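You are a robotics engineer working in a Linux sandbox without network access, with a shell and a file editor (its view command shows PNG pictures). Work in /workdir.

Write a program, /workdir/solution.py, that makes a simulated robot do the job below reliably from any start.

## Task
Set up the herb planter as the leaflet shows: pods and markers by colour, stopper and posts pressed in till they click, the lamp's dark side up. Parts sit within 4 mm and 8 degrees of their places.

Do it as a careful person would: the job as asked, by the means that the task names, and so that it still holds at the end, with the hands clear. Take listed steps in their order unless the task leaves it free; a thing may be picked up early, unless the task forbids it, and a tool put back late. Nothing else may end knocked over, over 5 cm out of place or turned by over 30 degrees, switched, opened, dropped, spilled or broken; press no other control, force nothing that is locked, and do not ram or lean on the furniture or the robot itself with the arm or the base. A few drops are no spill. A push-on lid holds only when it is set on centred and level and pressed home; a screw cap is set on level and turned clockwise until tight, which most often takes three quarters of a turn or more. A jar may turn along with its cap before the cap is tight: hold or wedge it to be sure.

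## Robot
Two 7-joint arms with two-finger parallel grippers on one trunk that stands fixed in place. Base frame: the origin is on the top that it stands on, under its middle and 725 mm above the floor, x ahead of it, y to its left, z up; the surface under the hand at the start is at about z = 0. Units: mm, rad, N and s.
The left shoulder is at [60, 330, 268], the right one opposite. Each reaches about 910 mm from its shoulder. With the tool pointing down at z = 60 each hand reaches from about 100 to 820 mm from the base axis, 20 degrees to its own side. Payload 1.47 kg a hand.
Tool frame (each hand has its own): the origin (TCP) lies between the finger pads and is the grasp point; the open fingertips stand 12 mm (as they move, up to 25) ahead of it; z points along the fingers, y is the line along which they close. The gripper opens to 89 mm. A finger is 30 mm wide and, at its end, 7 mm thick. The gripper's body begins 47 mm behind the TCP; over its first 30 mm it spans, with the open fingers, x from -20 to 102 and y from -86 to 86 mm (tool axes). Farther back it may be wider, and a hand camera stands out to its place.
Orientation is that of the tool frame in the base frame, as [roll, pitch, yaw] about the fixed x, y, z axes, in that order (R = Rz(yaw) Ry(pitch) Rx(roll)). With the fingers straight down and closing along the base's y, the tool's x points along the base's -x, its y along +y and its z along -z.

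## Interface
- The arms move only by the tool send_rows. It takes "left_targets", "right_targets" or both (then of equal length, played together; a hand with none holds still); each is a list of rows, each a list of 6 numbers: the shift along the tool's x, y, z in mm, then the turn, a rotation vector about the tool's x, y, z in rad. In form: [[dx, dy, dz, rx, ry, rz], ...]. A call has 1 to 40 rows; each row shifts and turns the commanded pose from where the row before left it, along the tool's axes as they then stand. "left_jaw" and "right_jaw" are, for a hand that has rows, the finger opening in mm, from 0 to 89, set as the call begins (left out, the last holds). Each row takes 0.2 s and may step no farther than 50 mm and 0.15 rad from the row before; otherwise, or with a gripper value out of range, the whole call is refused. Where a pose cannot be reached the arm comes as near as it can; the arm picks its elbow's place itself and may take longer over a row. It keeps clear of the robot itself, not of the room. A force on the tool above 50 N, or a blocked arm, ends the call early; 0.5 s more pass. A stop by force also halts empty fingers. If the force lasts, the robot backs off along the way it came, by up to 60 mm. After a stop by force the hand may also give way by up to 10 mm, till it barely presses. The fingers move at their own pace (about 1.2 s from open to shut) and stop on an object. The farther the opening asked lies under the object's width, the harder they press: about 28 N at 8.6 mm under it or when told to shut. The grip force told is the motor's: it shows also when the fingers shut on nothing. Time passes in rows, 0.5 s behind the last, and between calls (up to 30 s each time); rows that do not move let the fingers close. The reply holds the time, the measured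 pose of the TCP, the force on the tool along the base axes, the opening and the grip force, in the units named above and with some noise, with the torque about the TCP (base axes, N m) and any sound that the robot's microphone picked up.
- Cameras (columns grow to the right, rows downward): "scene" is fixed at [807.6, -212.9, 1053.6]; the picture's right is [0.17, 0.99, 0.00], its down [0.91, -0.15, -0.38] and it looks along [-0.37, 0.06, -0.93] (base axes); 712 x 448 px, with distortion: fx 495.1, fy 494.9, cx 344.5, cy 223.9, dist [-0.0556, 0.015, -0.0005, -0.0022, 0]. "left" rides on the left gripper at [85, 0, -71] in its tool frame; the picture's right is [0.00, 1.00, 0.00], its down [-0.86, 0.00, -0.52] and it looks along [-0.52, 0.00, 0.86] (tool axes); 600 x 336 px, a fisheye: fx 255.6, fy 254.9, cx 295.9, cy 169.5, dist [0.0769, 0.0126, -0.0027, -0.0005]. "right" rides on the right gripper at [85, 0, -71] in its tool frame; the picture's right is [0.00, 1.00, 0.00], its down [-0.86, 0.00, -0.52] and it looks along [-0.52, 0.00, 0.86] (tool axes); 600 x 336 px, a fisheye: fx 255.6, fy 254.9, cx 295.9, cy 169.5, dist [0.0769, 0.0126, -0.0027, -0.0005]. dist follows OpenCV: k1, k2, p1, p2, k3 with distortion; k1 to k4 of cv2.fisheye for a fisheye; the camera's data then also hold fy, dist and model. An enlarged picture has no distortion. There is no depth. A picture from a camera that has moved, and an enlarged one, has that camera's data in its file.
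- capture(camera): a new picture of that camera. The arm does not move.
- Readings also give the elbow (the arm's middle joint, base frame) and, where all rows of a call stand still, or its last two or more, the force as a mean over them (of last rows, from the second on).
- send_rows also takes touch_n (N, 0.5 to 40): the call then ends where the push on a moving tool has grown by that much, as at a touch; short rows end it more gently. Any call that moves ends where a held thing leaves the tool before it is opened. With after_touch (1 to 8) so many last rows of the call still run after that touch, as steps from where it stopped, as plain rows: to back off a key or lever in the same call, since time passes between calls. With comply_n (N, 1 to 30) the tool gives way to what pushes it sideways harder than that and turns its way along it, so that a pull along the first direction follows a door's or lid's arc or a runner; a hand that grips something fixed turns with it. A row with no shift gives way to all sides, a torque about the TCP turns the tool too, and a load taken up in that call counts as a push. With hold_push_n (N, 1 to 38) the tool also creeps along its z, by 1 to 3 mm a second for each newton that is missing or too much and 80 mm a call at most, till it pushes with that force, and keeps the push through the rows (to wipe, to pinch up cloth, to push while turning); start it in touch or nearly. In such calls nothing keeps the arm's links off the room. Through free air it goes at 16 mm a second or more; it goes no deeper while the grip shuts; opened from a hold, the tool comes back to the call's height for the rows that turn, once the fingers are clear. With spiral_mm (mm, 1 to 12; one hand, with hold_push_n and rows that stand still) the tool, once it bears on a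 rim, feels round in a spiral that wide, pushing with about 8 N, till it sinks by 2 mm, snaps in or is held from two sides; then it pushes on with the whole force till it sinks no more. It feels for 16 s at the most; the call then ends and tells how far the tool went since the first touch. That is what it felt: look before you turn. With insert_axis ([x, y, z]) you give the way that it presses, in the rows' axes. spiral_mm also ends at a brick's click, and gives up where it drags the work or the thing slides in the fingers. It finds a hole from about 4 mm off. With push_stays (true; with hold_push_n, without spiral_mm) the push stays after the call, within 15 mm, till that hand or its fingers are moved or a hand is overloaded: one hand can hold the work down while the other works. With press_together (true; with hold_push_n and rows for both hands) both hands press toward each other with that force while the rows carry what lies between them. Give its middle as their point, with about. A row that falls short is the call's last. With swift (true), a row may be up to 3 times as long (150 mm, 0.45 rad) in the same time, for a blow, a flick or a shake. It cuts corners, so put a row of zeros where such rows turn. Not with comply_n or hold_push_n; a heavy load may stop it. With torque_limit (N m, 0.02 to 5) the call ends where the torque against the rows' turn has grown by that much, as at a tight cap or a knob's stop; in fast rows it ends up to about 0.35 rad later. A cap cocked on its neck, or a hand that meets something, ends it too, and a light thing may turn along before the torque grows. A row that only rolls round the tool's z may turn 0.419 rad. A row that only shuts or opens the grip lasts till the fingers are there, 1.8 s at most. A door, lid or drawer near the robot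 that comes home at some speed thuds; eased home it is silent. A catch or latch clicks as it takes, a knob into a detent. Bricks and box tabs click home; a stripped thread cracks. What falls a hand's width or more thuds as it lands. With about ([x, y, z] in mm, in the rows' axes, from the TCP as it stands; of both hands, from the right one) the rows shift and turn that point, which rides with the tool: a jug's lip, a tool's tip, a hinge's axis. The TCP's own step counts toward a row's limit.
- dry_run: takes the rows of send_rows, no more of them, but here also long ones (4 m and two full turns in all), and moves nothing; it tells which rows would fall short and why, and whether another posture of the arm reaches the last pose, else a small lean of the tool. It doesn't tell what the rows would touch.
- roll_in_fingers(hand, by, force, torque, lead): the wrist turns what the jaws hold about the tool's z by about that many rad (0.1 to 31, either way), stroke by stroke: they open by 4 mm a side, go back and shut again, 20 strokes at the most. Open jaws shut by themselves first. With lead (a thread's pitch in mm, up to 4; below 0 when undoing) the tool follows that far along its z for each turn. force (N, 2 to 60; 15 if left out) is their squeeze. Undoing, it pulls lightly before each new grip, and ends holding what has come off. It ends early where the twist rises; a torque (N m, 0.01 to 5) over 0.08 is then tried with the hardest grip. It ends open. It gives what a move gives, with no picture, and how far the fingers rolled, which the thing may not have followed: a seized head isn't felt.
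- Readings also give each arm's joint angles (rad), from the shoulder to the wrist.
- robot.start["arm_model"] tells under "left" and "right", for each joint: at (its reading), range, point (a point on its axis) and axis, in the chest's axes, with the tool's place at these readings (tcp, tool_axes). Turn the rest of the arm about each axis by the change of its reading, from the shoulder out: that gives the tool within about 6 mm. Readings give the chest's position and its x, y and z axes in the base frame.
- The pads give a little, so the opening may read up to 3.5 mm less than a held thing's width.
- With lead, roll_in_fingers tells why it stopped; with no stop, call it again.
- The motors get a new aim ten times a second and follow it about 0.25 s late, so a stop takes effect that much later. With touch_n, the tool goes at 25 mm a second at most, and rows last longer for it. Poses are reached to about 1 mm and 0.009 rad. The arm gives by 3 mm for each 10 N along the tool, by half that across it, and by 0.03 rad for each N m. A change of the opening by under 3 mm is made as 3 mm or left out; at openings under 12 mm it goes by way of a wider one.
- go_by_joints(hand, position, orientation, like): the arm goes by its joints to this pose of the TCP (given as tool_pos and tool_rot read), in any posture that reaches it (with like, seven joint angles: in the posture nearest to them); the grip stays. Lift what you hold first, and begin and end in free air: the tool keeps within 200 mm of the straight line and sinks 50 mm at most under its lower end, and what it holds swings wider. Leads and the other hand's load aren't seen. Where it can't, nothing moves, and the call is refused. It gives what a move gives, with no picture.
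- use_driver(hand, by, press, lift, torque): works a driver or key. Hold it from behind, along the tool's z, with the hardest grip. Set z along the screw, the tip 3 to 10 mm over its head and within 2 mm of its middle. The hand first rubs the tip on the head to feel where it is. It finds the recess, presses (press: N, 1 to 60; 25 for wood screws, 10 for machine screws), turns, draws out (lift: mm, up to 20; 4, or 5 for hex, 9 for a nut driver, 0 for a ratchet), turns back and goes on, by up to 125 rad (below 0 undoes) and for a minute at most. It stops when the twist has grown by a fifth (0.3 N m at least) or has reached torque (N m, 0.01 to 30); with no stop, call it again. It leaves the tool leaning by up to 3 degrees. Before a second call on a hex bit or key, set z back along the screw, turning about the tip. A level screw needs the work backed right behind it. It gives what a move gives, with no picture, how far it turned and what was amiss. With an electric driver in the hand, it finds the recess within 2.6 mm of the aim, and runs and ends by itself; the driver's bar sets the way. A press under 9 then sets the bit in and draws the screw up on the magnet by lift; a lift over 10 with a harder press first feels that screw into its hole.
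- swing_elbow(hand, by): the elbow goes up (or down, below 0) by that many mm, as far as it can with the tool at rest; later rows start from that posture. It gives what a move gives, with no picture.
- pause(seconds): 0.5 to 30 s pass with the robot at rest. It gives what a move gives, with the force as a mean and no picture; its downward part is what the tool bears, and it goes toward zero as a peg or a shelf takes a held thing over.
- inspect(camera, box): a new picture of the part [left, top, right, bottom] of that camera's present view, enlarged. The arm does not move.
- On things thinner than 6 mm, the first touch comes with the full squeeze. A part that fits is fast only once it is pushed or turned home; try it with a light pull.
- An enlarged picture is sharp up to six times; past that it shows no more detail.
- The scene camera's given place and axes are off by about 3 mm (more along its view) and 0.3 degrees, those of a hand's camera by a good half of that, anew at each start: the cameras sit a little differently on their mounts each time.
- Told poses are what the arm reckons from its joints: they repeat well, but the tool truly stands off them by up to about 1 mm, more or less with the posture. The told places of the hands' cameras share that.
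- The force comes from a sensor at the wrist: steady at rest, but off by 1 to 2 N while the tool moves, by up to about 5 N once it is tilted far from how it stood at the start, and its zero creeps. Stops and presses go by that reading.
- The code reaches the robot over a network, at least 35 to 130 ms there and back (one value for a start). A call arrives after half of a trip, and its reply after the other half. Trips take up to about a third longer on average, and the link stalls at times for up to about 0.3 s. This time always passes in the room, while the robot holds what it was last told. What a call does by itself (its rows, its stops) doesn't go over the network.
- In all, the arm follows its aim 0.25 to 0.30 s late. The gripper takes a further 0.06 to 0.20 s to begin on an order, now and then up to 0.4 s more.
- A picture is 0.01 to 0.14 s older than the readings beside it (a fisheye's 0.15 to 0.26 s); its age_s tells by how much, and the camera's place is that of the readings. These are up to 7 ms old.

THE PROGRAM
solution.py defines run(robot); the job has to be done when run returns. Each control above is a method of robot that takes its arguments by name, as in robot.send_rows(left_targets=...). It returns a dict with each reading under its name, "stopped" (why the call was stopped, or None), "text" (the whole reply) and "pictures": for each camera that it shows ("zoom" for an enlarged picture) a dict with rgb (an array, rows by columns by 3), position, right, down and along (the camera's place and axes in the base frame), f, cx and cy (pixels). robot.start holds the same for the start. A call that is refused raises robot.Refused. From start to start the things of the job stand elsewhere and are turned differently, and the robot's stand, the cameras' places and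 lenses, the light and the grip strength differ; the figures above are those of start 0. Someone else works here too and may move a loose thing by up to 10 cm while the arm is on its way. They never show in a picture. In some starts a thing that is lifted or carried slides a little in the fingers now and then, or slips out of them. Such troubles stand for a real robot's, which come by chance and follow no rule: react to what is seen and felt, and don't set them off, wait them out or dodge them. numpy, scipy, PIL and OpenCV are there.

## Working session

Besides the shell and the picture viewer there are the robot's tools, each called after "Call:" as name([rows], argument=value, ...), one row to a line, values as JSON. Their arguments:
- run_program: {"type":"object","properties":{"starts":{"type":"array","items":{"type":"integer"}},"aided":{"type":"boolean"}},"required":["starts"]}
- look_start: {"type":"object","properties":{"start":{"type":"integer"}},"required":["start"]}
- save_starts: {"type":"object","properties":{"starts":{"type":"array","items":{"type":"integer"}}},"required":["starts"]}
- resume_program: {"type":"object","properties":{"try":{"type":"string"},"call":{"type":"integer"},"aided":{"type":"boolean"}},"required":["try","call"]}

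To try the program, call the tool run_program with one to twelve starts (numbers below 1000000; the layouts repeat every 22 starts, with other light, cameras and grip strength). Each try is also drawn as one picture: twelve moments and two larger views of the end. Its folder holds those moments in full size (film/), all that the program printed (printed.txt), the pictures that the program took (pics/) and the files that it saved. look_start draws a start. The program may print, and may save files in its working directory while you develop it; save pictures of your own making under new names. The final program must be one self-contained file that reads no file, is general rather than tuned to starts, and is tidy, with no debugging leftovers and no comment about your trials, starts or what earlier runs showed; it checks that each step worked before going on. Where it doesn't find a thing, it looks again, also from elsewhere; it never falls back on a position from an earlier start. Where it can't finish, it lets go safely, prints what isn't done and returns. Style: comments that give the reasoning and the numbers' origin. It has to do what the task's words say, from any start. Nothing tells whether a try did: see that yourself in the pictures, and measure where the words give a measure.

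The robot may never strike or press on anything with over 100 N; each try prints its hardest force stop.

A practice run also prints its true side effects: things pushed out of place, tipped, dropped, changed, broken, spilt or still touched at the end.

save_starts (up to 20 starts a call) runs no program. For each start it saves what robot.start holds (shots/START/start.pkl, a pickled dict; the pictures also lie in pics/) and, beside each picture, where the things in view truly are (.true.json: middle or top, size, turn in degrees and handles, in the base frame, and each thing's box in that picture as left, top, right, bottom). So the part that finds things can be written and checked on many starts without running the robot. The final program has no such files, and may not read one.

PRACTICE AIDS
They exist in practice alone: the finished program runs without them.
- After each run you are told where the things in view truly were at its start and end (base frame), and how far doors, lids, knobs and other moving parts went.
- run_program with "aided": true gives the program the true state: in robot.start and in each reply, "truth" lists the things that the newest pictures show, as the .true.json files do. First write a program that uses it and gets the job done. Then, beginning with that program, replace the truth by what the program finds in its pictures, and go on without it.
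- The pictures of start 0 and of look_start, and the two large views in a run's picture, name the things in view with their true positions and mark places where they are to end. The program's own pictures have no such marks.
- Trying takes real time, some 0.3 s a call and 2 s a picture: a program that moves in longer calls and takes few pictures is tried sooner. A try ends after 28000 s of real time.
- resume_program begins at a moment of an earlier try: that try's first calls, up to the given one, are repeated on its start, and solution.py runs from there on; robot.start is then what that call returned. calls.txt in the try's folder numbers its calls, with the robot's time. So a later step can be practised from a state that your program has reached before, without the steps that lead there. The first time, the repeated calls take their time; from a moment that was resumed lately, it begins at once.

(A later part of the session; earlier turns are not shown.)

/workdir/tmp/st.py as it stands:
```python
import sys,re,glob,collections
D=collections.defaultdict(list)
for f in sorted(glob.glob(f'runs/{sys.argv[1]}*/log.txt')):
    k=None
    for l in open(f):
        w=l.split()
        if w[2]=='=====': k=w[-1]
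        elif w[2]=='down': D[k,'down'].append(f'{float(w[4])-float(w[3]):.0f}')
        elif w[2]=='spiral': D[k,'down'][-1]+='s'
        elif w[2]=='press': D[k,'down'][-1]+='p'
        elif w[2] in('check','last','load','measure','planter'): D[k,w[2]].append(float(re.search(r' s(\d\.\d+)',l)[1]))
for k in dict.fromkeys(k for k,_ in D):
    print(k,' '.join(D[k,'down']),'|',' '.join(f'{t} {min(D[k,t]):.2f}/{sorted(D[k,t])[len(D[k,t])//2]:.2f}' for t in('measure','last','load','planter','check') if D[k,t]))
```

Call:
run_program(starts=[9,112,115,118,119,111], aided=true)

```text
start 9: the program ran to its end; ended at 903 s after 695 calls; force stops 0; side effects: none; picture: runs/020_start9/film.png
truly, at the start (base frame, mm): herb planter middle [552.0, -156.0, 42.0], turned 135.0 degrees; seed basket middle [676.0, -563.0, 22.0], turned 147.0 degrees; green seed pod middle [668.0, -371.0, 36.0], turned 135.0 degrees; seedling dome middle [589.0, -8.0, 27.0], turned -147.0 degrees; green herb marker middle [245.0, -38.0, 52.0], turned 135.0 degrees; seed basket middle [768.0, -366.0, 34.0], turned -158.0 degrees; purple seed pod middle [361.0, -64.0, 36.0], turned 135.0 degrees; seedling dome middle [649.0, -65.0, 27.0], turned -57.0 degrees; purple herb marker middle [332.0, 49.0, 52.0], turned 135.0 degrees; seed basket middle [377.0, -301.0, 22.0], turned 135.0 degrees; red seed pod middle [704.0, -332.0, 36.0], turned 121.0 degrees; seedling dome middle [409.0, 100.0, 31.0], turned 174.0 degrees; red herb marker middle [288.0, 6.0, 52.0], turned 135.0 degrees; grow lamp middle [467.0, -240.0, 59.0], turned 135.0 degrees; filler stopper middle [301.0, -53.0, 22.0], turned 135.0 degrees; lamp post middle [573.0, -389.0, 79.0], turned 135.0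 degrees
truly, at the end (base frame, mm): herb planter middle [549.0, -158.0, 42.0], turned 134.0 degrees; seed basket middle [608.0, -199.0, 62.0], turned 179.0 degrees; green seed pod middle [608.0, -199.0, 68.0], turned 116.0 degrees; seedling dome middle [558.0, -149.0, 91.0], turned -167.0 degrees; green herb marker middle [552.0, -205.0, 80.0], turned -45.0 degrees; seed basket middle [558.0, -150.0, 62.0], turned -130.0 degrees; purple seed pod middle [559.0, -150.0, 68.0], turned 109.0 degrees; seedling dome middle [509.0, -99.0, 91.0], turned -103.0 degrees; purple herb marker middle [504.0, -154.0, 80.0], turned -46.0 degrees; seed basket middle [509.0, -99.0, 62.0], turned 60.0 degrees; red seed pod middle [509.0, -98.0, 68.0], turned 151.0 degrees; seedling dome middle [608.0, -199.0, 91.0], turned 120.0 degrees; red herb marker middle [455.0, -104.0, 80.0], turned -46.0 degrees; grow lamp middle [534.0, -174.0, 167.0], turned 135.0 degrees; filler stopper middle [655.0, -234.0, 74.0], turned 175.0 degrees; lamp post middle [440.0, -78.0, 107.0], turned -111.0 degrees
Setback: the stopper is not between the fingers.
The planter is set up.

start 112: the program ran to its end; ended at 739 s after 606 calls; force stops 0; side effects: none; picture: runs/020_start112/film.png
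truly, at the start (base frame, mm): herb planter middle [540.0, -54.0, 42.0], turned 88.0 degrees; seed basket middle [548.0, -344.0, 34.0], turned -154.0 degrees; green seed pod middle [464.0, -287.0, 36.0], turned 88.0 degrees; seedling dome middle [600.0, 170.0, 31.0], turned -84.0 degrees; green herb marker middle [415.0, 250.0, 52.0], turned 88.0 degrees; seed basket middle [462.0, -442.0, 22.0], turned -8.0 degrees; purple seed pod middle [492.0, 135.0, 36.0], turned -16.0 degrees; seedling dome middle [625.0, 279.0, 31.0], turned -134.0 degrees; purple herb marker middle [538.0, 247.0, 52.0], turned 88.0 degrees; seed basket middle [306.0, -320.0, 21.0], turned -85.0 degrees; red seed pod middle [559.0, -240.0, 36.0], turned -114.0 degrees; seedling dome middle [631.0, -53.0, 31.0], turned -24.0 degrees; red herb marker middle [476.0, 248.0, 52.0], turned 88.0 degrees; grow lamp middle [420.0, -50.0, 59.0], turned 88.0 degrees; filler stopper middle [442.0, 199.0, 22.0], turned 88.0 degrees; lamp post middle [386.0, -229.0, 79.0], turned 88.0 degrees
truly, at the end (base frame, mm): herb planter middle [540.0, -54.0, 42.0], turned 88.0 degrees; seed basket middle [551.0, -123.0, 62.0], turned -129.0 degrees; green seed pod middle [551.0, -122.0, 68.0], turned 108.0 degrees; seedling dome middle [554.0, 17.0, 91.0], turned 120.0 degrees; green herb marker middle [509.0, -88.0, 80.0], turned 88.0 degrees; seed basket middle [553.0, -54.0, 62.0], turned 28.0 degrees; purple seed pod middle [553.0, -53.0, 68.0], turned -95.0 degrees; seedling dome middle [552.0, -54.0, 91.0], turned 162.0 degrees; purple herb marker middle [511.0, -18.0, 80.0], turned 88.0 degrees; seed basket middle [555.0, 17.0, 62.0], turned -15.0 degrees; red seed pod middle [555.0, 17.0, 68.0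], turned -163.0 degrees; seedling dome middle [551.0, -124.0, 91.0], turned 6.0 degrees; red herb marker middle [513.0, 52.0, 80.0], turned 88.0 degrees; grow lamp middle [519.0, -52.0, 167.0], turned 88.0 degrees; filler stopper middle [559.0, -182.0, 74.0], turned -34.0 degrees; lamp post middle [515.0, -187.0, 107.0], turned 86.0 degrees
Setback: the dome is no longer where it was.
The planter is set up.

start 115: the program ran to its end; ended at 684 s after 571 calls; force stops 0; side effects: none; picture: runs/020_start115/film.png
truly, at the start (base frame, mm): herb planter middle [543.0, -48.0, 42.0], turned 91.0 degrees; seed basket middle [568.0, -367.0, 34.0], turned 138.0 degrees; green seed pod middle [479.0, -284.0, 36.0], turned 91.0 degrees; seedling dome middle [553.0, 158.0, 31.0], turned 91.0 degrees; green herb marker middle [402.0, 249.0, 52.0], turned 91.0 degrees; seed basket middle [429.0, -441.0, 22.0], turned -6.0 degrees; purple seed pod middle [468.0, 151.0, 36.0], turned 91.0 degrees; seedling dome middle [606.0, 244.0, 31.0], turned 91.0 degrees; purple herb marker middle [526.0, 252.0, 52.0], turned 91.0 degrees; seed basket middle [645.0, -76.0, 34.0], turned 49.0 degrees; red seed pod middle [584.0, -262.0, 36.0], turned 161.0 degrees; seedling dome middle [640.0, 22.0, 31.0], turned -123.0 degrees; red herb marker middle [464.0, 251.0, 52.0], turned 91.0 degrees; grow lamp middle [423.0, -51.0, 59.0], turned 91.0 degrees; filler stopper middle [432.0, 200.0, 22.0], turned 91.0 degrees; lamp post middle [398.0, -231.0, 79.0], turned 91.0 degrees
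truly, at the end (base frame, mm): herb planter middle [543.0, -48.0, 42.0], turned 91.0 degrees; seed basket middle [556.0, -47.0, 62.0], turned 178.0 degrees; green seed pod middle [559.0, -117.0, 68.0], turned 107.0 degrees; seedling dome middle [554.0, 23.0, 91.0], turned 89.0 degrees; green herb marker middle [514.0, -84.0, 80.0], turned 92.0 degrees; seed basket middle [558.0, -117.0, 62.0], turned 26.0 degrees; purple seed pod middle [556.0, -46.0, 68.0], turned 88.0 degrees; seedling dome middle [555.0, -47.0, 91.0], turned 41.0 degrees; purple herb marker middle [511.0, -14.0, 80.0], turned 91.0 degrees; seed basket middle [553.0, 23.0, 62.0], turned 59.0 degrees; red seed pod middle [554.0, 23.0, 68.0], turned 155.0 degrees; seedling dome middle [557.0, -117.0, 91.0], turned -98.0 degrees; red herb marker middle [510.0, 56.0, 80.0], turned 92.0 degrees; grow lamp middle [522.0, -48.0, 167.0], turned 91.0 degrees; filler stopper middle [568.0, -175.0, 74.0], turned 148.0 degrees; lamp post middle [525.0, -182.0, 107.0], turned 76.0 degrees
Setback: the red pod is not between the fingers.
The planter is set up.

start 118: the program ran to its end; ended at 707 s after 555 calls; force stops 0; side effects: none; picture: runs/020_start118/film.png
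truly, at the start (base frame, mm): herb planter middle [524.0, -78.0, 42.0], turned 89.0 degrees; seed basket middle [547.0, -405.0, 34.0], turned 179.0 degrees; green seed pod middle [468.0, -343.0, 36.0], turned 152.0 degrees; seedling dome middle [621.0, -77.0, 31.0], turned 157.0 degrees; green herb marker middle [396.0, 225.0, 52.0], turned 89.0 degrees; seed basket middle [436.0, -503.0, 22.0], turned -149.0 degrees; purple seed pod middle [442.0, 105.0, 36.0], turned -8.0 degrees; seedling dome middle [592.0, 246.0, 31.0], turned -110.0 degrees; purple herb marker middle [520.0, 223.0, 52.0], turned 89.0 degrees; seed basket middle [545.0, -339.0, 34.0], turned 126.0 degrees; red seed pod middle [612.0, -224.0, 36.0], turned -61.0 degrees; seedling dome middle [655.0, 36.0, 28.0], turned 167.0 degrees; red herb marker middle [458.0, 224.0, 52.0], turned 89.0 degrees; grow lamp middle [404.0, -75.0, 59.0], turned 89.0 degrees; filler stopper middle [479.0, 174.0, 22.0], turned -117.0 degrees; lamp post middle [369.0, -254.0, 79.0], turned 89.0 degrees
truly, at the end (base frame, mm): herb planter middle [522.0, -78.0, 42.0], turned 89.0 degrees; seed basket middle [536.0, -77.0, 62.0], turned -84.0 degrees; green seed pod middle [535.0, -148.0, 68.0], turned 171.0 degrees; seedling dome middle [534.0, -148.0, 91.0], turned 176.0 degrees; green herb marker middle [491.0, -113.0, 80.0], turned 89.0 degrees; seed basket middle [534.0, -148.0, 62.0], turned -119.0 degrees; purple seed pod middle [536.0, -78.0, 68.0], turned 15.0 degrees; seedling dome middle [535.0, -78.0, 91.0], turned -167.0 degrees; purple herb marker middle [493.0, -43.0, 80.0], turned 89.0 degrees; seed basket middle [536.0, -8.0, 62.0], turned 147.0 degrees; red seed pod middle [537.0, -8.0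, 68.0], turned -49.0 degrees; seedling dome middle [536.0, -8.0, 91.0], turned 111.0 degrees; red herb marker middle [496.0, 28.0, 80.0], turned 89.0 degrees; grow lamp middle [501.0, -77.0, 167.0], turned 89.0 degrees; filler stopper middle [542.0, -207.0, 74.0], turned -110.0 degrees; lamp post middle [498.0, -212.0, 107.0], turned 109.0 degrees
The planter is set up.

start 119: the program ran to its end; ended at 771 s after 604 calls; force stops 0; side effects: none; picture: runs/020_start119/film.png
truly, at the start (base frame, mm): herb planter middle [552.0, -156.0, 42.0], turned 135.0 degrees; seed basket middle [676.0, -563.0, 22.0], turned 147.0 degrees; green seed pod middle [668.0, -371.0, 36.0], turned 135.0 degrees; seedling dome middle [589.0, -8.0, 27.0], turned -147.0 degrees; green herb marker middle [245.0, -38.0, 52.0], turned 135.0 degrees; seed basket middle [768.0, -366.0, 34.0], turned -158.0 degrees; purple seed pod middle [361.0, -64.0, 36.0], turned 135.0 degrees; seedling dome middle [649.0, -65.0, 27.0], turned -57.0 degrees; purple herb marker middle [332.0, 49.0, 52.0], turned 135.0 degrees; seed basket middle [377.0, -301.0, 22.0], turned 135.0 degrees; red seed pod middle [704.0, -332.0, 36.0], turned 121.0 degrees; seedling dome middle [409.0, 100.0, 31.0], turned 174.0 degrees; red herb marker middle [288.0, 6.0, 52.0], turned 135.0 degrees; grow lamp middle [467.0, -240.0, 59.0], turned 135.0 degrees; filler stopper middle [301.0, -53.0, 22.0], turned 135.0 degrees; lamp post middle [573.0, -389.0, 79.0], turned 135.0 degrees
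truly, at the end (base frame, mm): herb planter middle [552.0, -156.0, 42.0], turned 135.0 degrees; seed basket middle [611.0, -197.0, 62.0], turned 169.0 degrees; green seed pod middle [612.0, -196.0, 68.0], turned 134.0 degrees; seedling dome middle [510.0, -97.0, 91.0], turned 161.0 degrees; green herb marker middle [556.0, -202.0, 80.0], turned -45.0 degrees; seed basket middle [561.0, -146.0, 62.0], turned -120.0 degrees; purple seed pod middle [561.0, -145.0, 68.0], turned 155.0 degrees; seedling dome middle [559.0, -146.0, 91.0], turned -88.0 degrees; purple herb marker middle [506.0, -153.0, 80.0], turned -46.0 degrees; seed basket middle [511.0, -97.0, 62.0], turned 60.0 degrees; red seed pod middle [512.0, -97.0, 68.0], turned 167.0 degrees; seedling dome middle [610.0, -196.0, 91.0], turned 128.0 degrees; red herb marker middle [456.0, -102.0, 80.0], turned -45.0 degrees; grow lamp middle [536.0, -170.0, 167.0], turned 135.0 degrees; filler stopper middle [658.0, -231.0, 74.0], turned -162.0 degrees; lamp post middle [631.0, -266.0, 107.0], turned 137.0 degrees
The planter is set up.

start 111: the program ran to its end; ended at 786 s after 579 calls; force stops 0; side effects: none; picture: runs/020_start111/film.png
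truly, at the start (base frame, mm): herb planter middle [547.0, -136.0, 42.0], turned 133.0 degrees; seed basket middle [755.0, -375.0, 34.0], turned 146.0 degrees; green seed pod middle [657.0, -355.0, 36.0], turned 133.0 degrees; seedling dome middle [417.0, 23.0, 31.0], turned 133.0 degrees; green herb marker middle [243.0, -10.0, 52.0], turned 133.0 degrees; seed basket middle [704.0, -528.0, 22.0], turned 56.0 degrees; purple seed pod middle [340.0, -70.0, 36.0], turned 49.0 degrees; seedling dome middle [548.0, -1.0, 31.0], turned 86.0 degrees; purple herb marker middle [333.0, 75.0, 52.0], turned 133.0 degrees; seed basket middle [739.0, -246.0, 34.0], turned 121.0 degrees; red seed pod middle [715.0, -322.0, 36.0], turned 32.0 degrees; seedling dome middle [690.0, -96.0, 27.0], turned -97.0 degrees; red herb marker middle [288.0, 32.0, 52.0], turned 133.0 degrees; grow lamp middle [459.0, -219.0, 59.0], turned 133.0 degrees; filler stopper middle [299.0, -27.0, 22.0], turned 133.0 degrees; lamp post middle [561.0, -370.0, 79.0], turned 133.0 degrees
truly, at the end (base frame, mm): herb planter middle [546.0, -137.0, 42.0], turned 133.0 degrees; seed basket middle [507.0, -77.0, 62.0], turned -149.0 degrees; green seed pod middle [604.0, -178.0, 68.0], turned 174.0 degrees; seedling dome middle [603.0, -179.0, 91.0], turned 35.0 degrees; green herb marker middle [548.0, -184.0, 80.0], turned -47.0 degrees; seed basket middle [604.0, -179.0, 62.0], turned 88.0 degrees; purple seed pod middle [555.0, -128.0, 68.0], turned 8.0 degrees; seedling dome middle [554.0, -129.0, 91.0], turned 34.0 degrees; purple herb marker middle [500.0, -133.0, 80.0], turned -47.0 degrees; seed basket middle [554.0, -129.0, 62.0], turned 135.0 degrees; red seed pod middle [506.0, -77.0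, 68.0], turned 65.0 degrees; seedling dome middle [507.0, -77.0, 91.0], turned -151.0 degrees; red herb marker middle [453.0, -81.0, 80.0], turned -47.0 degrees; grow lamp middle [529.0, -151.0, 167.0], turned 133.0 degrees; filler stopper middle [650.0, -215.0, 74.0], turned -165.0 degrees; lamp post middle [438.0, -54.0, 107.0], turned -126.0 degrees
The planter is set up.
```

```bash
cd /workdir && ls runs/020_start9; python tmp/st.py 020; sed -n '/===== stopper/,/===== lamp/p' runs/020_start9/log.txt | cut -c1-170 | grep -v -E ' (plan|measure|last|again) ' | head -90
```

```text
calls.log
calls.txt
film
film.png
log.txt
looks.pkl
pics
printed.txt
solution.py
basket -1 13s 13s 17s 1 -1 -0 0 0 18s 17s 0 17s -0 0 1 -0 -1 -1 0 1 | measure 0.77/0.84 last 0.71/0.81 load 0.58/0.67 planter 0.80/0.92 check 0.65/0.87
pod -0 -0 -0 -1 -0 -0 -1 -1 -1 0 -0 0 0 -0 -0 -0 -0 0 | measure 0.66/0.78 last 0.00/0.79 load 0.67/0.72 planter 0.84/0.93 check 0.83/0.87
dome -1 0 0 -0 -0 -0 -0 -0 -1 -1 -1 -0 -0 -0 13s -1 -0 -1 | measure 0.37/0.73 last 0.60/0.74 load 0.78/0.90 planter 0.86/0.95 check 0.81/0.85
marker -0 -0 -0 -0 -0 -0 -0 -0 -0 -0 -0 2 0 -0 -0 -0 0 0 | measure 0.63/0.74 last 0.57/0.72 load 0.59/0.66 planter 0.93/0.99 check 0.54/0.84
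stopper 1p 1p 1p 6sp 1p -2 5s | measure 0.51/0.84 last 0.00/0.59 load 0.50/0.56 planter 0.93/0.96 check 0.79/0.80
post 1p 1p 1p 1p 1p 1p 0p 0p 1p 2p 0p 1p | measure 0.49/0.65 last 0.54/0.63 load 0.71/0.79 planter 0.88/0.97 check 0.74/0.81
lamp 0 -0 0 12s 0 8s | measure 0.95/0.99 last 0.99/0.99 load 0.91/0.92 planter 0.56/0.92 check 0.89/0.91
471 635s ===== stopper
484 649s TROUBLE the stopper is not between the fingers
497 654s ===== stopper
500 665s POSTURE [ 0.73 0.04 -0. 2.19 -0.12 1.16 -0.37] [ 0.48 0.04 0.25 2.18 -0.13 1.16 -0.37]
524 696s grip 29.50 27.70 [0. 0.1 1.2]
528 702s load s0.68/32 change 1.52 was T[-0.7 -1. 0.6] tilt 0/0 now T[-0.7 -1.1 -0.9] tilt 0/0
533 708s down 0.00 -1.50 True [-0.5 0.3 1.1] T[-1.5 -0.9 -1.5] tilt 0/0
553 733s grip 30.00 27.50 [-0.1 -0.2 -0.4]
557 739s load s0.51/36 change 0.30 was T[0.6 0.3 0.4] tilt 0/0 now T[0.8 0.3 0.1] tilt 0/0
558 739s planter s0.93/70 [1. 0.08 0.07] T[0.7 0.4 0.4] tilt 0/0 dyaw 0.0
560 742s down 0.00 5.23 True [-0.2 -0.4 -0.8] T[ 0.7 -0. -0.1] tilt 0/0
562 746s >> the right tool went since the first touch: [-0.6, -0.7, -6.6]|heard: snap|stopped in row 2 (right hand): it sank and bears again, or is held from two sides; t
562 746s spiral -0.67 [ 0.4 -0.5 -0.3] [-0.2 0.27 -0.67]
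565 749s planter s0.97/46 [ 0.13 -0.13 0.12] T[0.8 0.3 0.5] tilt 0/0 dyaw 0.1
569 753s check s0.84/34 [0.22 0.53 0.17] 0.00 T[0.9 0.4 0.8] tilt 0/0
569 753s ===== post
578 764s grip 16.10 27.70 [ 0. -0.3 -0.6]
582 770s load s0.82/49 change 0.16 was T[ 58.7 123.2 86.1] tilt 0/0 now T[ 58.7 123.3 86. ] tilt 0/0
583 770s planter s0.96/59 [-0.57 -0.12 0.03] T[0.3 0.1 0.6] tilt 0/0 dyaw 0.0
586 776s down 0.00 0.50 True [ 0.7 0. -0.2] T[ 59.1 122.9 29.3] tilt 1/0
588 778s planter s0.97/47 [ 0.16 -0.49 -0.22] T[ 0.4 -0.4 0.4] tilt 0/0 dyaw -0.0
589 778s nudge [ 632.4 -266.1 156. ] [-0.7 0.3 4. ]
590 779s nudge [ 632.4 -266.4 156. ] [-0.8 0.4 6.3]
591 780s nudge [ 632.4 -266.4 155.9] [-1. 0.2 8.8]
592 781s nudge [ 632.9 -266.3 155.8] [-1.8 -0.1 11.7]
593 782s >> heard: snap
593 782s nudge [ 632.1 -266. 154.8] [-3.5 0.2 13.3]
594 782s ease [ 631.1 -266. 154.9] [-1.2 0.5 8.9]
595 783s ease [ 631. -265.9 154.9] [1.4 0.1 4.2]
596 784s ease [ 630.9 -266. 154.9] [2.7 0.1 2.7]
597 785s ease [ 631.2 -266. 154.9] [0.6 0. 2.9]
598 786s ease [ 631.2 -266. 154.9] [0.7 0. 1.3]
598 786s press -0.46 [ 0.8 -0.4 0.3] T[ 58.4 122.9 28.1] tilt 1/0
602 789s check s0.74/53 [-0.1 0.23 0.01] 0.00 T[ 58.5 122.4 28.6] tilt 0/0
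602 789s ===== post
611 800s grip 16.10 27.60 [-0.4 -0.1 -0.1]
615 807s load s0.80/49 change 0.27 was T[ 0.8 -0.3 0.1] tilt 0/0 now T[ 0.7 -0.4 0.2] tilt 0/0
616 807s planter s0.96/60 [-0.68 1.08 0.11] T[-0.3 0.7 0.5] tilt 0/0 dyaw 0.1
620 814s down 0.00 1.03 True [-0.4 -0.4 -0.6] T[-0.4 0. 0.3] tilt 0/0
622 815s planter s0.97/45 [-0.43 0.31 -0.1 ] T[-0.7 1. 0.4] tilt 0/0 dyaw 0.0
623 816s nudge [441.7 -75.4 156.3] [-1.4 -1. 3.5]
624 817s nudge [441.7 -75.4 156.2] [-1.9 -1.3 6.6]
625 818s nudge [441.7 -75.4 156.2] [-3.2 -2.1 10.6]
626 819s nudge [441.7 -75.4 156.2] [-3.2 -2.2 13.5]
627 820s nudge [441.9 -75.3 156.1] [-4.5 -2.8 17.1]
628 820s nudge [441.6 -75.5 156.1] [-3.2 -1.7 19.3]
629 821s nudge [441.8 -75.5 156. ] [-4.1 -2.4 22.9]
630 822s nudge [441.6 -75.1 155.7] [-4. -2.4 24. ]
631 823s nudge [440.8 -74.9 154.3] [-2.9 -0.6 24.7]
632 824s nudge [440.5 -74.4 152.5] [-2.9 -0.8 25.3]
633 824s nudge [440.3 -75. 150.8] [-2.7 -0.4 25.6]
634 825s nudge [439.9 -74.8 149.2] [-2.4 -0.5 25.4]
635 826s >> heard: snap
635 826s nudge [439.9 -75.2 147.3] [-1.9 -1.3 25.6]
636 827s ease [439.8 -75.4 147.2] [ 0.7 0.8 20.3]
637 828s ease [439.7 -75.5 147.2] [ 3.3 2.6 14.3]
638 828s ease [439.6 -75.6 147.2] [4. 2.8 9.4]
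639 829s ease [439.5 -75.7 147.2] [4.3 2.9 4.4]
640 830s ease [439.6 -75.5 147.1] [4. 2.8 2.9]
641 831s ease [440.4 -75.9 147.1] [4.3 1.4 2.3]
642 832s ease [440.6 -75.7 147.1] [3.2 0.4 1.8]
643 832s ease [440.6 -75.7 147.1] [2.5 1.7 0.1]
644 833s ease [441.1 -76.2 147. ] [2.4 0.4 0.9]
645 834s ease [441.1 -76.2 147. ] [2.5 0.3 1. ]
646 835s ease [441.1 -76.2 147. ] [2.2 0.2 1.3]
647 836s ease [441.2 -76.1 147. ] [-0.4 -0.7 2.5]
647 836s press -8.26 [-0.3 -0.8 2.1] T[ 0.4 -0.3 -8.1] tilt 0/0
651 840s check s0.81/55 [-0.31 -0.22 0.15] 0.00 T[-0.2 0.2 0.1] tilt 0/0
651 840s ===== lamp
```

```bash
cd /workdir && grep -l "left the tool" runs/*/calls.log runs/*/log.txt 2>/dev/null; for f in $(grep -l "left the tool" runs/*/log.txt); do echo $f; grep -B3 -A4 "left the tool" $f | cut -c1-260 | head -12; done; grep -h "stops so far" runs/016_start111/calls.txt | head -2; sed -n '1,3p' runs/016_start111/calls.txt | cut -c1-200
```

```text
runs/014_start7/calls.log
runs/016_start111/calls.log
runs/014_start7/log.txt
runs/016_start111/log.txt
runs/014_start7/log.txt
101 152s measure basket s0.85/110 moved [ 0.2 -0.59 -0. ] T[ 0.3 0.6 -0. ] tilt 0/0
105 157s last s0.77/110 [-0.13 0.11 0.09]
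106 159s grip 44.00 27.70 [ 0.1 -0.1 0.4]
108 163s >> heard: thud|stopped in row 9 (right hand): the held thing left the tool; the commanded pose is now the measured one
108 163s TROUBLE the right hand was stopped on its way
122 169s again dome e1 tilt 38/26; post [387. 168. 79.] t0.0
122 169s ===== basket
130 182s measure basket s0.86/220 moved [ 0.34 -0.44 0. ] T[ 0.7 -0.2 0. ] tilt 0/0
runs/016_start111/log.txt
290 399s measure green marker s0.70/85 moved [0.47 0.7 0. ] T[ 0.1 1. -0. ] tilt 0/0 dyaw 0.7
294 404s last s0.73/85 [ 0.13 -0.62 0.14]
295 406s grip 5.90 27.00 [-0.1 0.4 0.9]
296 407s >> stopped in row 3 (right hand): the held thing left the tool; the commanded pose is now the measured one
296 407s TROUBLE the green marker did not come up
311 415s again MISSED green herb marker [243.0, -10.0, 52.0]; post [304. -90. 79.] t0.0; missing green marker
317 428s sweep [240. -30. 30.] MISSED green herb marker [243.0, -10.0, 52.0]; post [304. -90. 79.] t0.0; missing green marker
323 438s sweep [ 480. -210. 30.] MISSED green herb marker [243.0, -10.0, 52.0]; post [304. -90. 79.] t0.0; missing green marker
1 1.1 s send_rows
2 2.0 s send_rows
3 3.9 s go_by_joints
```

```bash
cd /workdir && sed -n '100,112p' runs/014_start7/calls.log | cut -c1-250; grep -n -E '^(9[0-9]|1[0-4][0-9]) ' runs/014_start7/log.txt | cut -c1-200; for f in runs/0{12,13,14,15,16,20}*/log.txt; do n=$(grep -E ' load ' $f | awk '{if ($6>2.5) printf "%s ", $6}'); echo $f $n; done
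```

```text
100 152.4 pause {'seconds': 0.6} 
101 152.4 inspect {'camera': 'right', 'box': [216, 68, 372, 224]} 
102 153.7 send_rows {'right_targets': 2} 
103 156.1 send_rows {'touch_n': 7, 'right_targets': 2} 
104 157.3 pause {'seconds': 0.6} 
105 157.3 inspect {'camera': 'right', 'box': [211, 126, 378, 298]} 
106 158.8 send_rows {'right_targets': 1, 'right_jaw': 32.0} 
107 160.8 send_rows {'right_targets': 3} 
108 163.3 send_rows {'right_targets': 15} heard: thud|stopped in row 9 (right hand): the held thing left the tool; the commanded pose is now the measured one
109 164.5 pause {'seconds': 0.6} 
110 165.5 send_rows {'right_targets': 2, 'right_jaw': 62.0} 
111 166.6 send_rows {'right_targets': 2} 
112 168.8 go_by_joints {'hand': 'right', 'position': [380.0, -560.0, 380.0], 'orientation': [3.14, -0.0, -0.3], 'like': [-0.62, -0.27, 0.0, 1.88, 0.0, 1.53, -0.32]} 
14:90 140s down 10.60 10.19 False [ 0. -0.3 -0.1] T[-0.7 0.4 0.2] tilt 0/0
15:92 141s planter s0.91/133 [ 0.14 -0.01 0.06] T[-0. 0.7 0.1] tilt 0/0 dyaw 0.4
16:96 145s check s0.89/72 [ 0.59 0.01 -0.07] 0.00 T[ 0.4 -0.3 0.1] tilt 0/0
17:96 145s ===== basket
18:96 145s plan right 0.57 [ 427.09 -433.79 47.44] [ 0. 0. -1.] 62 direct
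19:101 152s measure basket s0.85/110 moved [ 0.2 -0.59 -0. ] T[ 0.3 0.6 -0. ] tilt 0/0
20:105 157s last s0.77/110 [-0.13 0.11 0.09]
21:106 159s grip 44.00 27.70 [ 0.1 -0.1 0.4]
22:108 163s >> heard: thud|stopped in row 9 (right hand): the held thing left the tool; the commanded pose is now the measured one
23:108 163s TROUBLE the right hand was stopped on its way
24:122 169s again dome e1 tilt 38/26; post [387. 168. 79.] t0.0
25:122 169s ===== basket
26:130 182s measure basket s0.86/220 moved [ 0.34 -0.44 0. ] T[ 0.7 -0.2 0. ] tilt 0/0
27:130 182s plan right 0.57 [ 512.68 -320.15 59.44] [-0. 0. -1.] 62 direct
28:133 189s measure basket s0.86/330 moved [-0.06 0.12 0. ] T[ 0.6 -0. 0. ] tilt 0/0
29:137 194s last s0.80/110 [-0.35 0.33 0.18]
30:138 195s grip 43.70 27.60 [-0.3 0.2 0.8]
31:142 201s load s0.74/90 change 0.45 was T[ 0.2 -0. 0.1] tilt 0/0 now T[ 0.2 -0.1 0.3] tilt 1/0
32:143 201s planter s0.91/165 [-0.33 -0.13 -0.11] T[-0.4 0.5 -0. ] tilt 0/0 dyaw 0.4
33:145 206s down 10.44 10.09 False [0.1 0.1 0.2] T[-0.2 0.4 0.1] tilt 0/1
34:147 207s planter s0.95/113 [-0.27 0.13 0.07] T[-0.6 0.7 0. ] tilt 0/0 dyaw 0.4
runs/012_start7/log.txt
runs/013*/log.txt
runs/014_start13/log.txt
runs/014_start17/log.txt
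runs/014_start18/log.txt 6.15 2.66
runs/014_start2/log.txt 3.75 11.56 22.22
runs/014_start3/log.txt
runs/014_start6/log.txt
runs/014_start7/log.txt
runs/014_start9/log.txt
runs/015_start9/log.txt
runs/016_start110/log.txt 2.93 4.55
runs/016_start111/log.txt
runs/016_start112/log.txt
runs/016_start114/log.txt
runs/016_start115/log.txt
runs/016_start118/log.txt
runs/016_start119/log.txt
runs/016_start123/log.txt
runs/016_start17/log.txt
runs/016_start3/log.txt
runs/020_start111/log.txt
runs/020_start112/log.txt
runs/020_start115/log.txt 3.27
runs/020_start118/log.txt
runs/020_start119/log.txt
runs/020_start9/log.txtgrep: runs/013*/log.txt: No such file or directory
```

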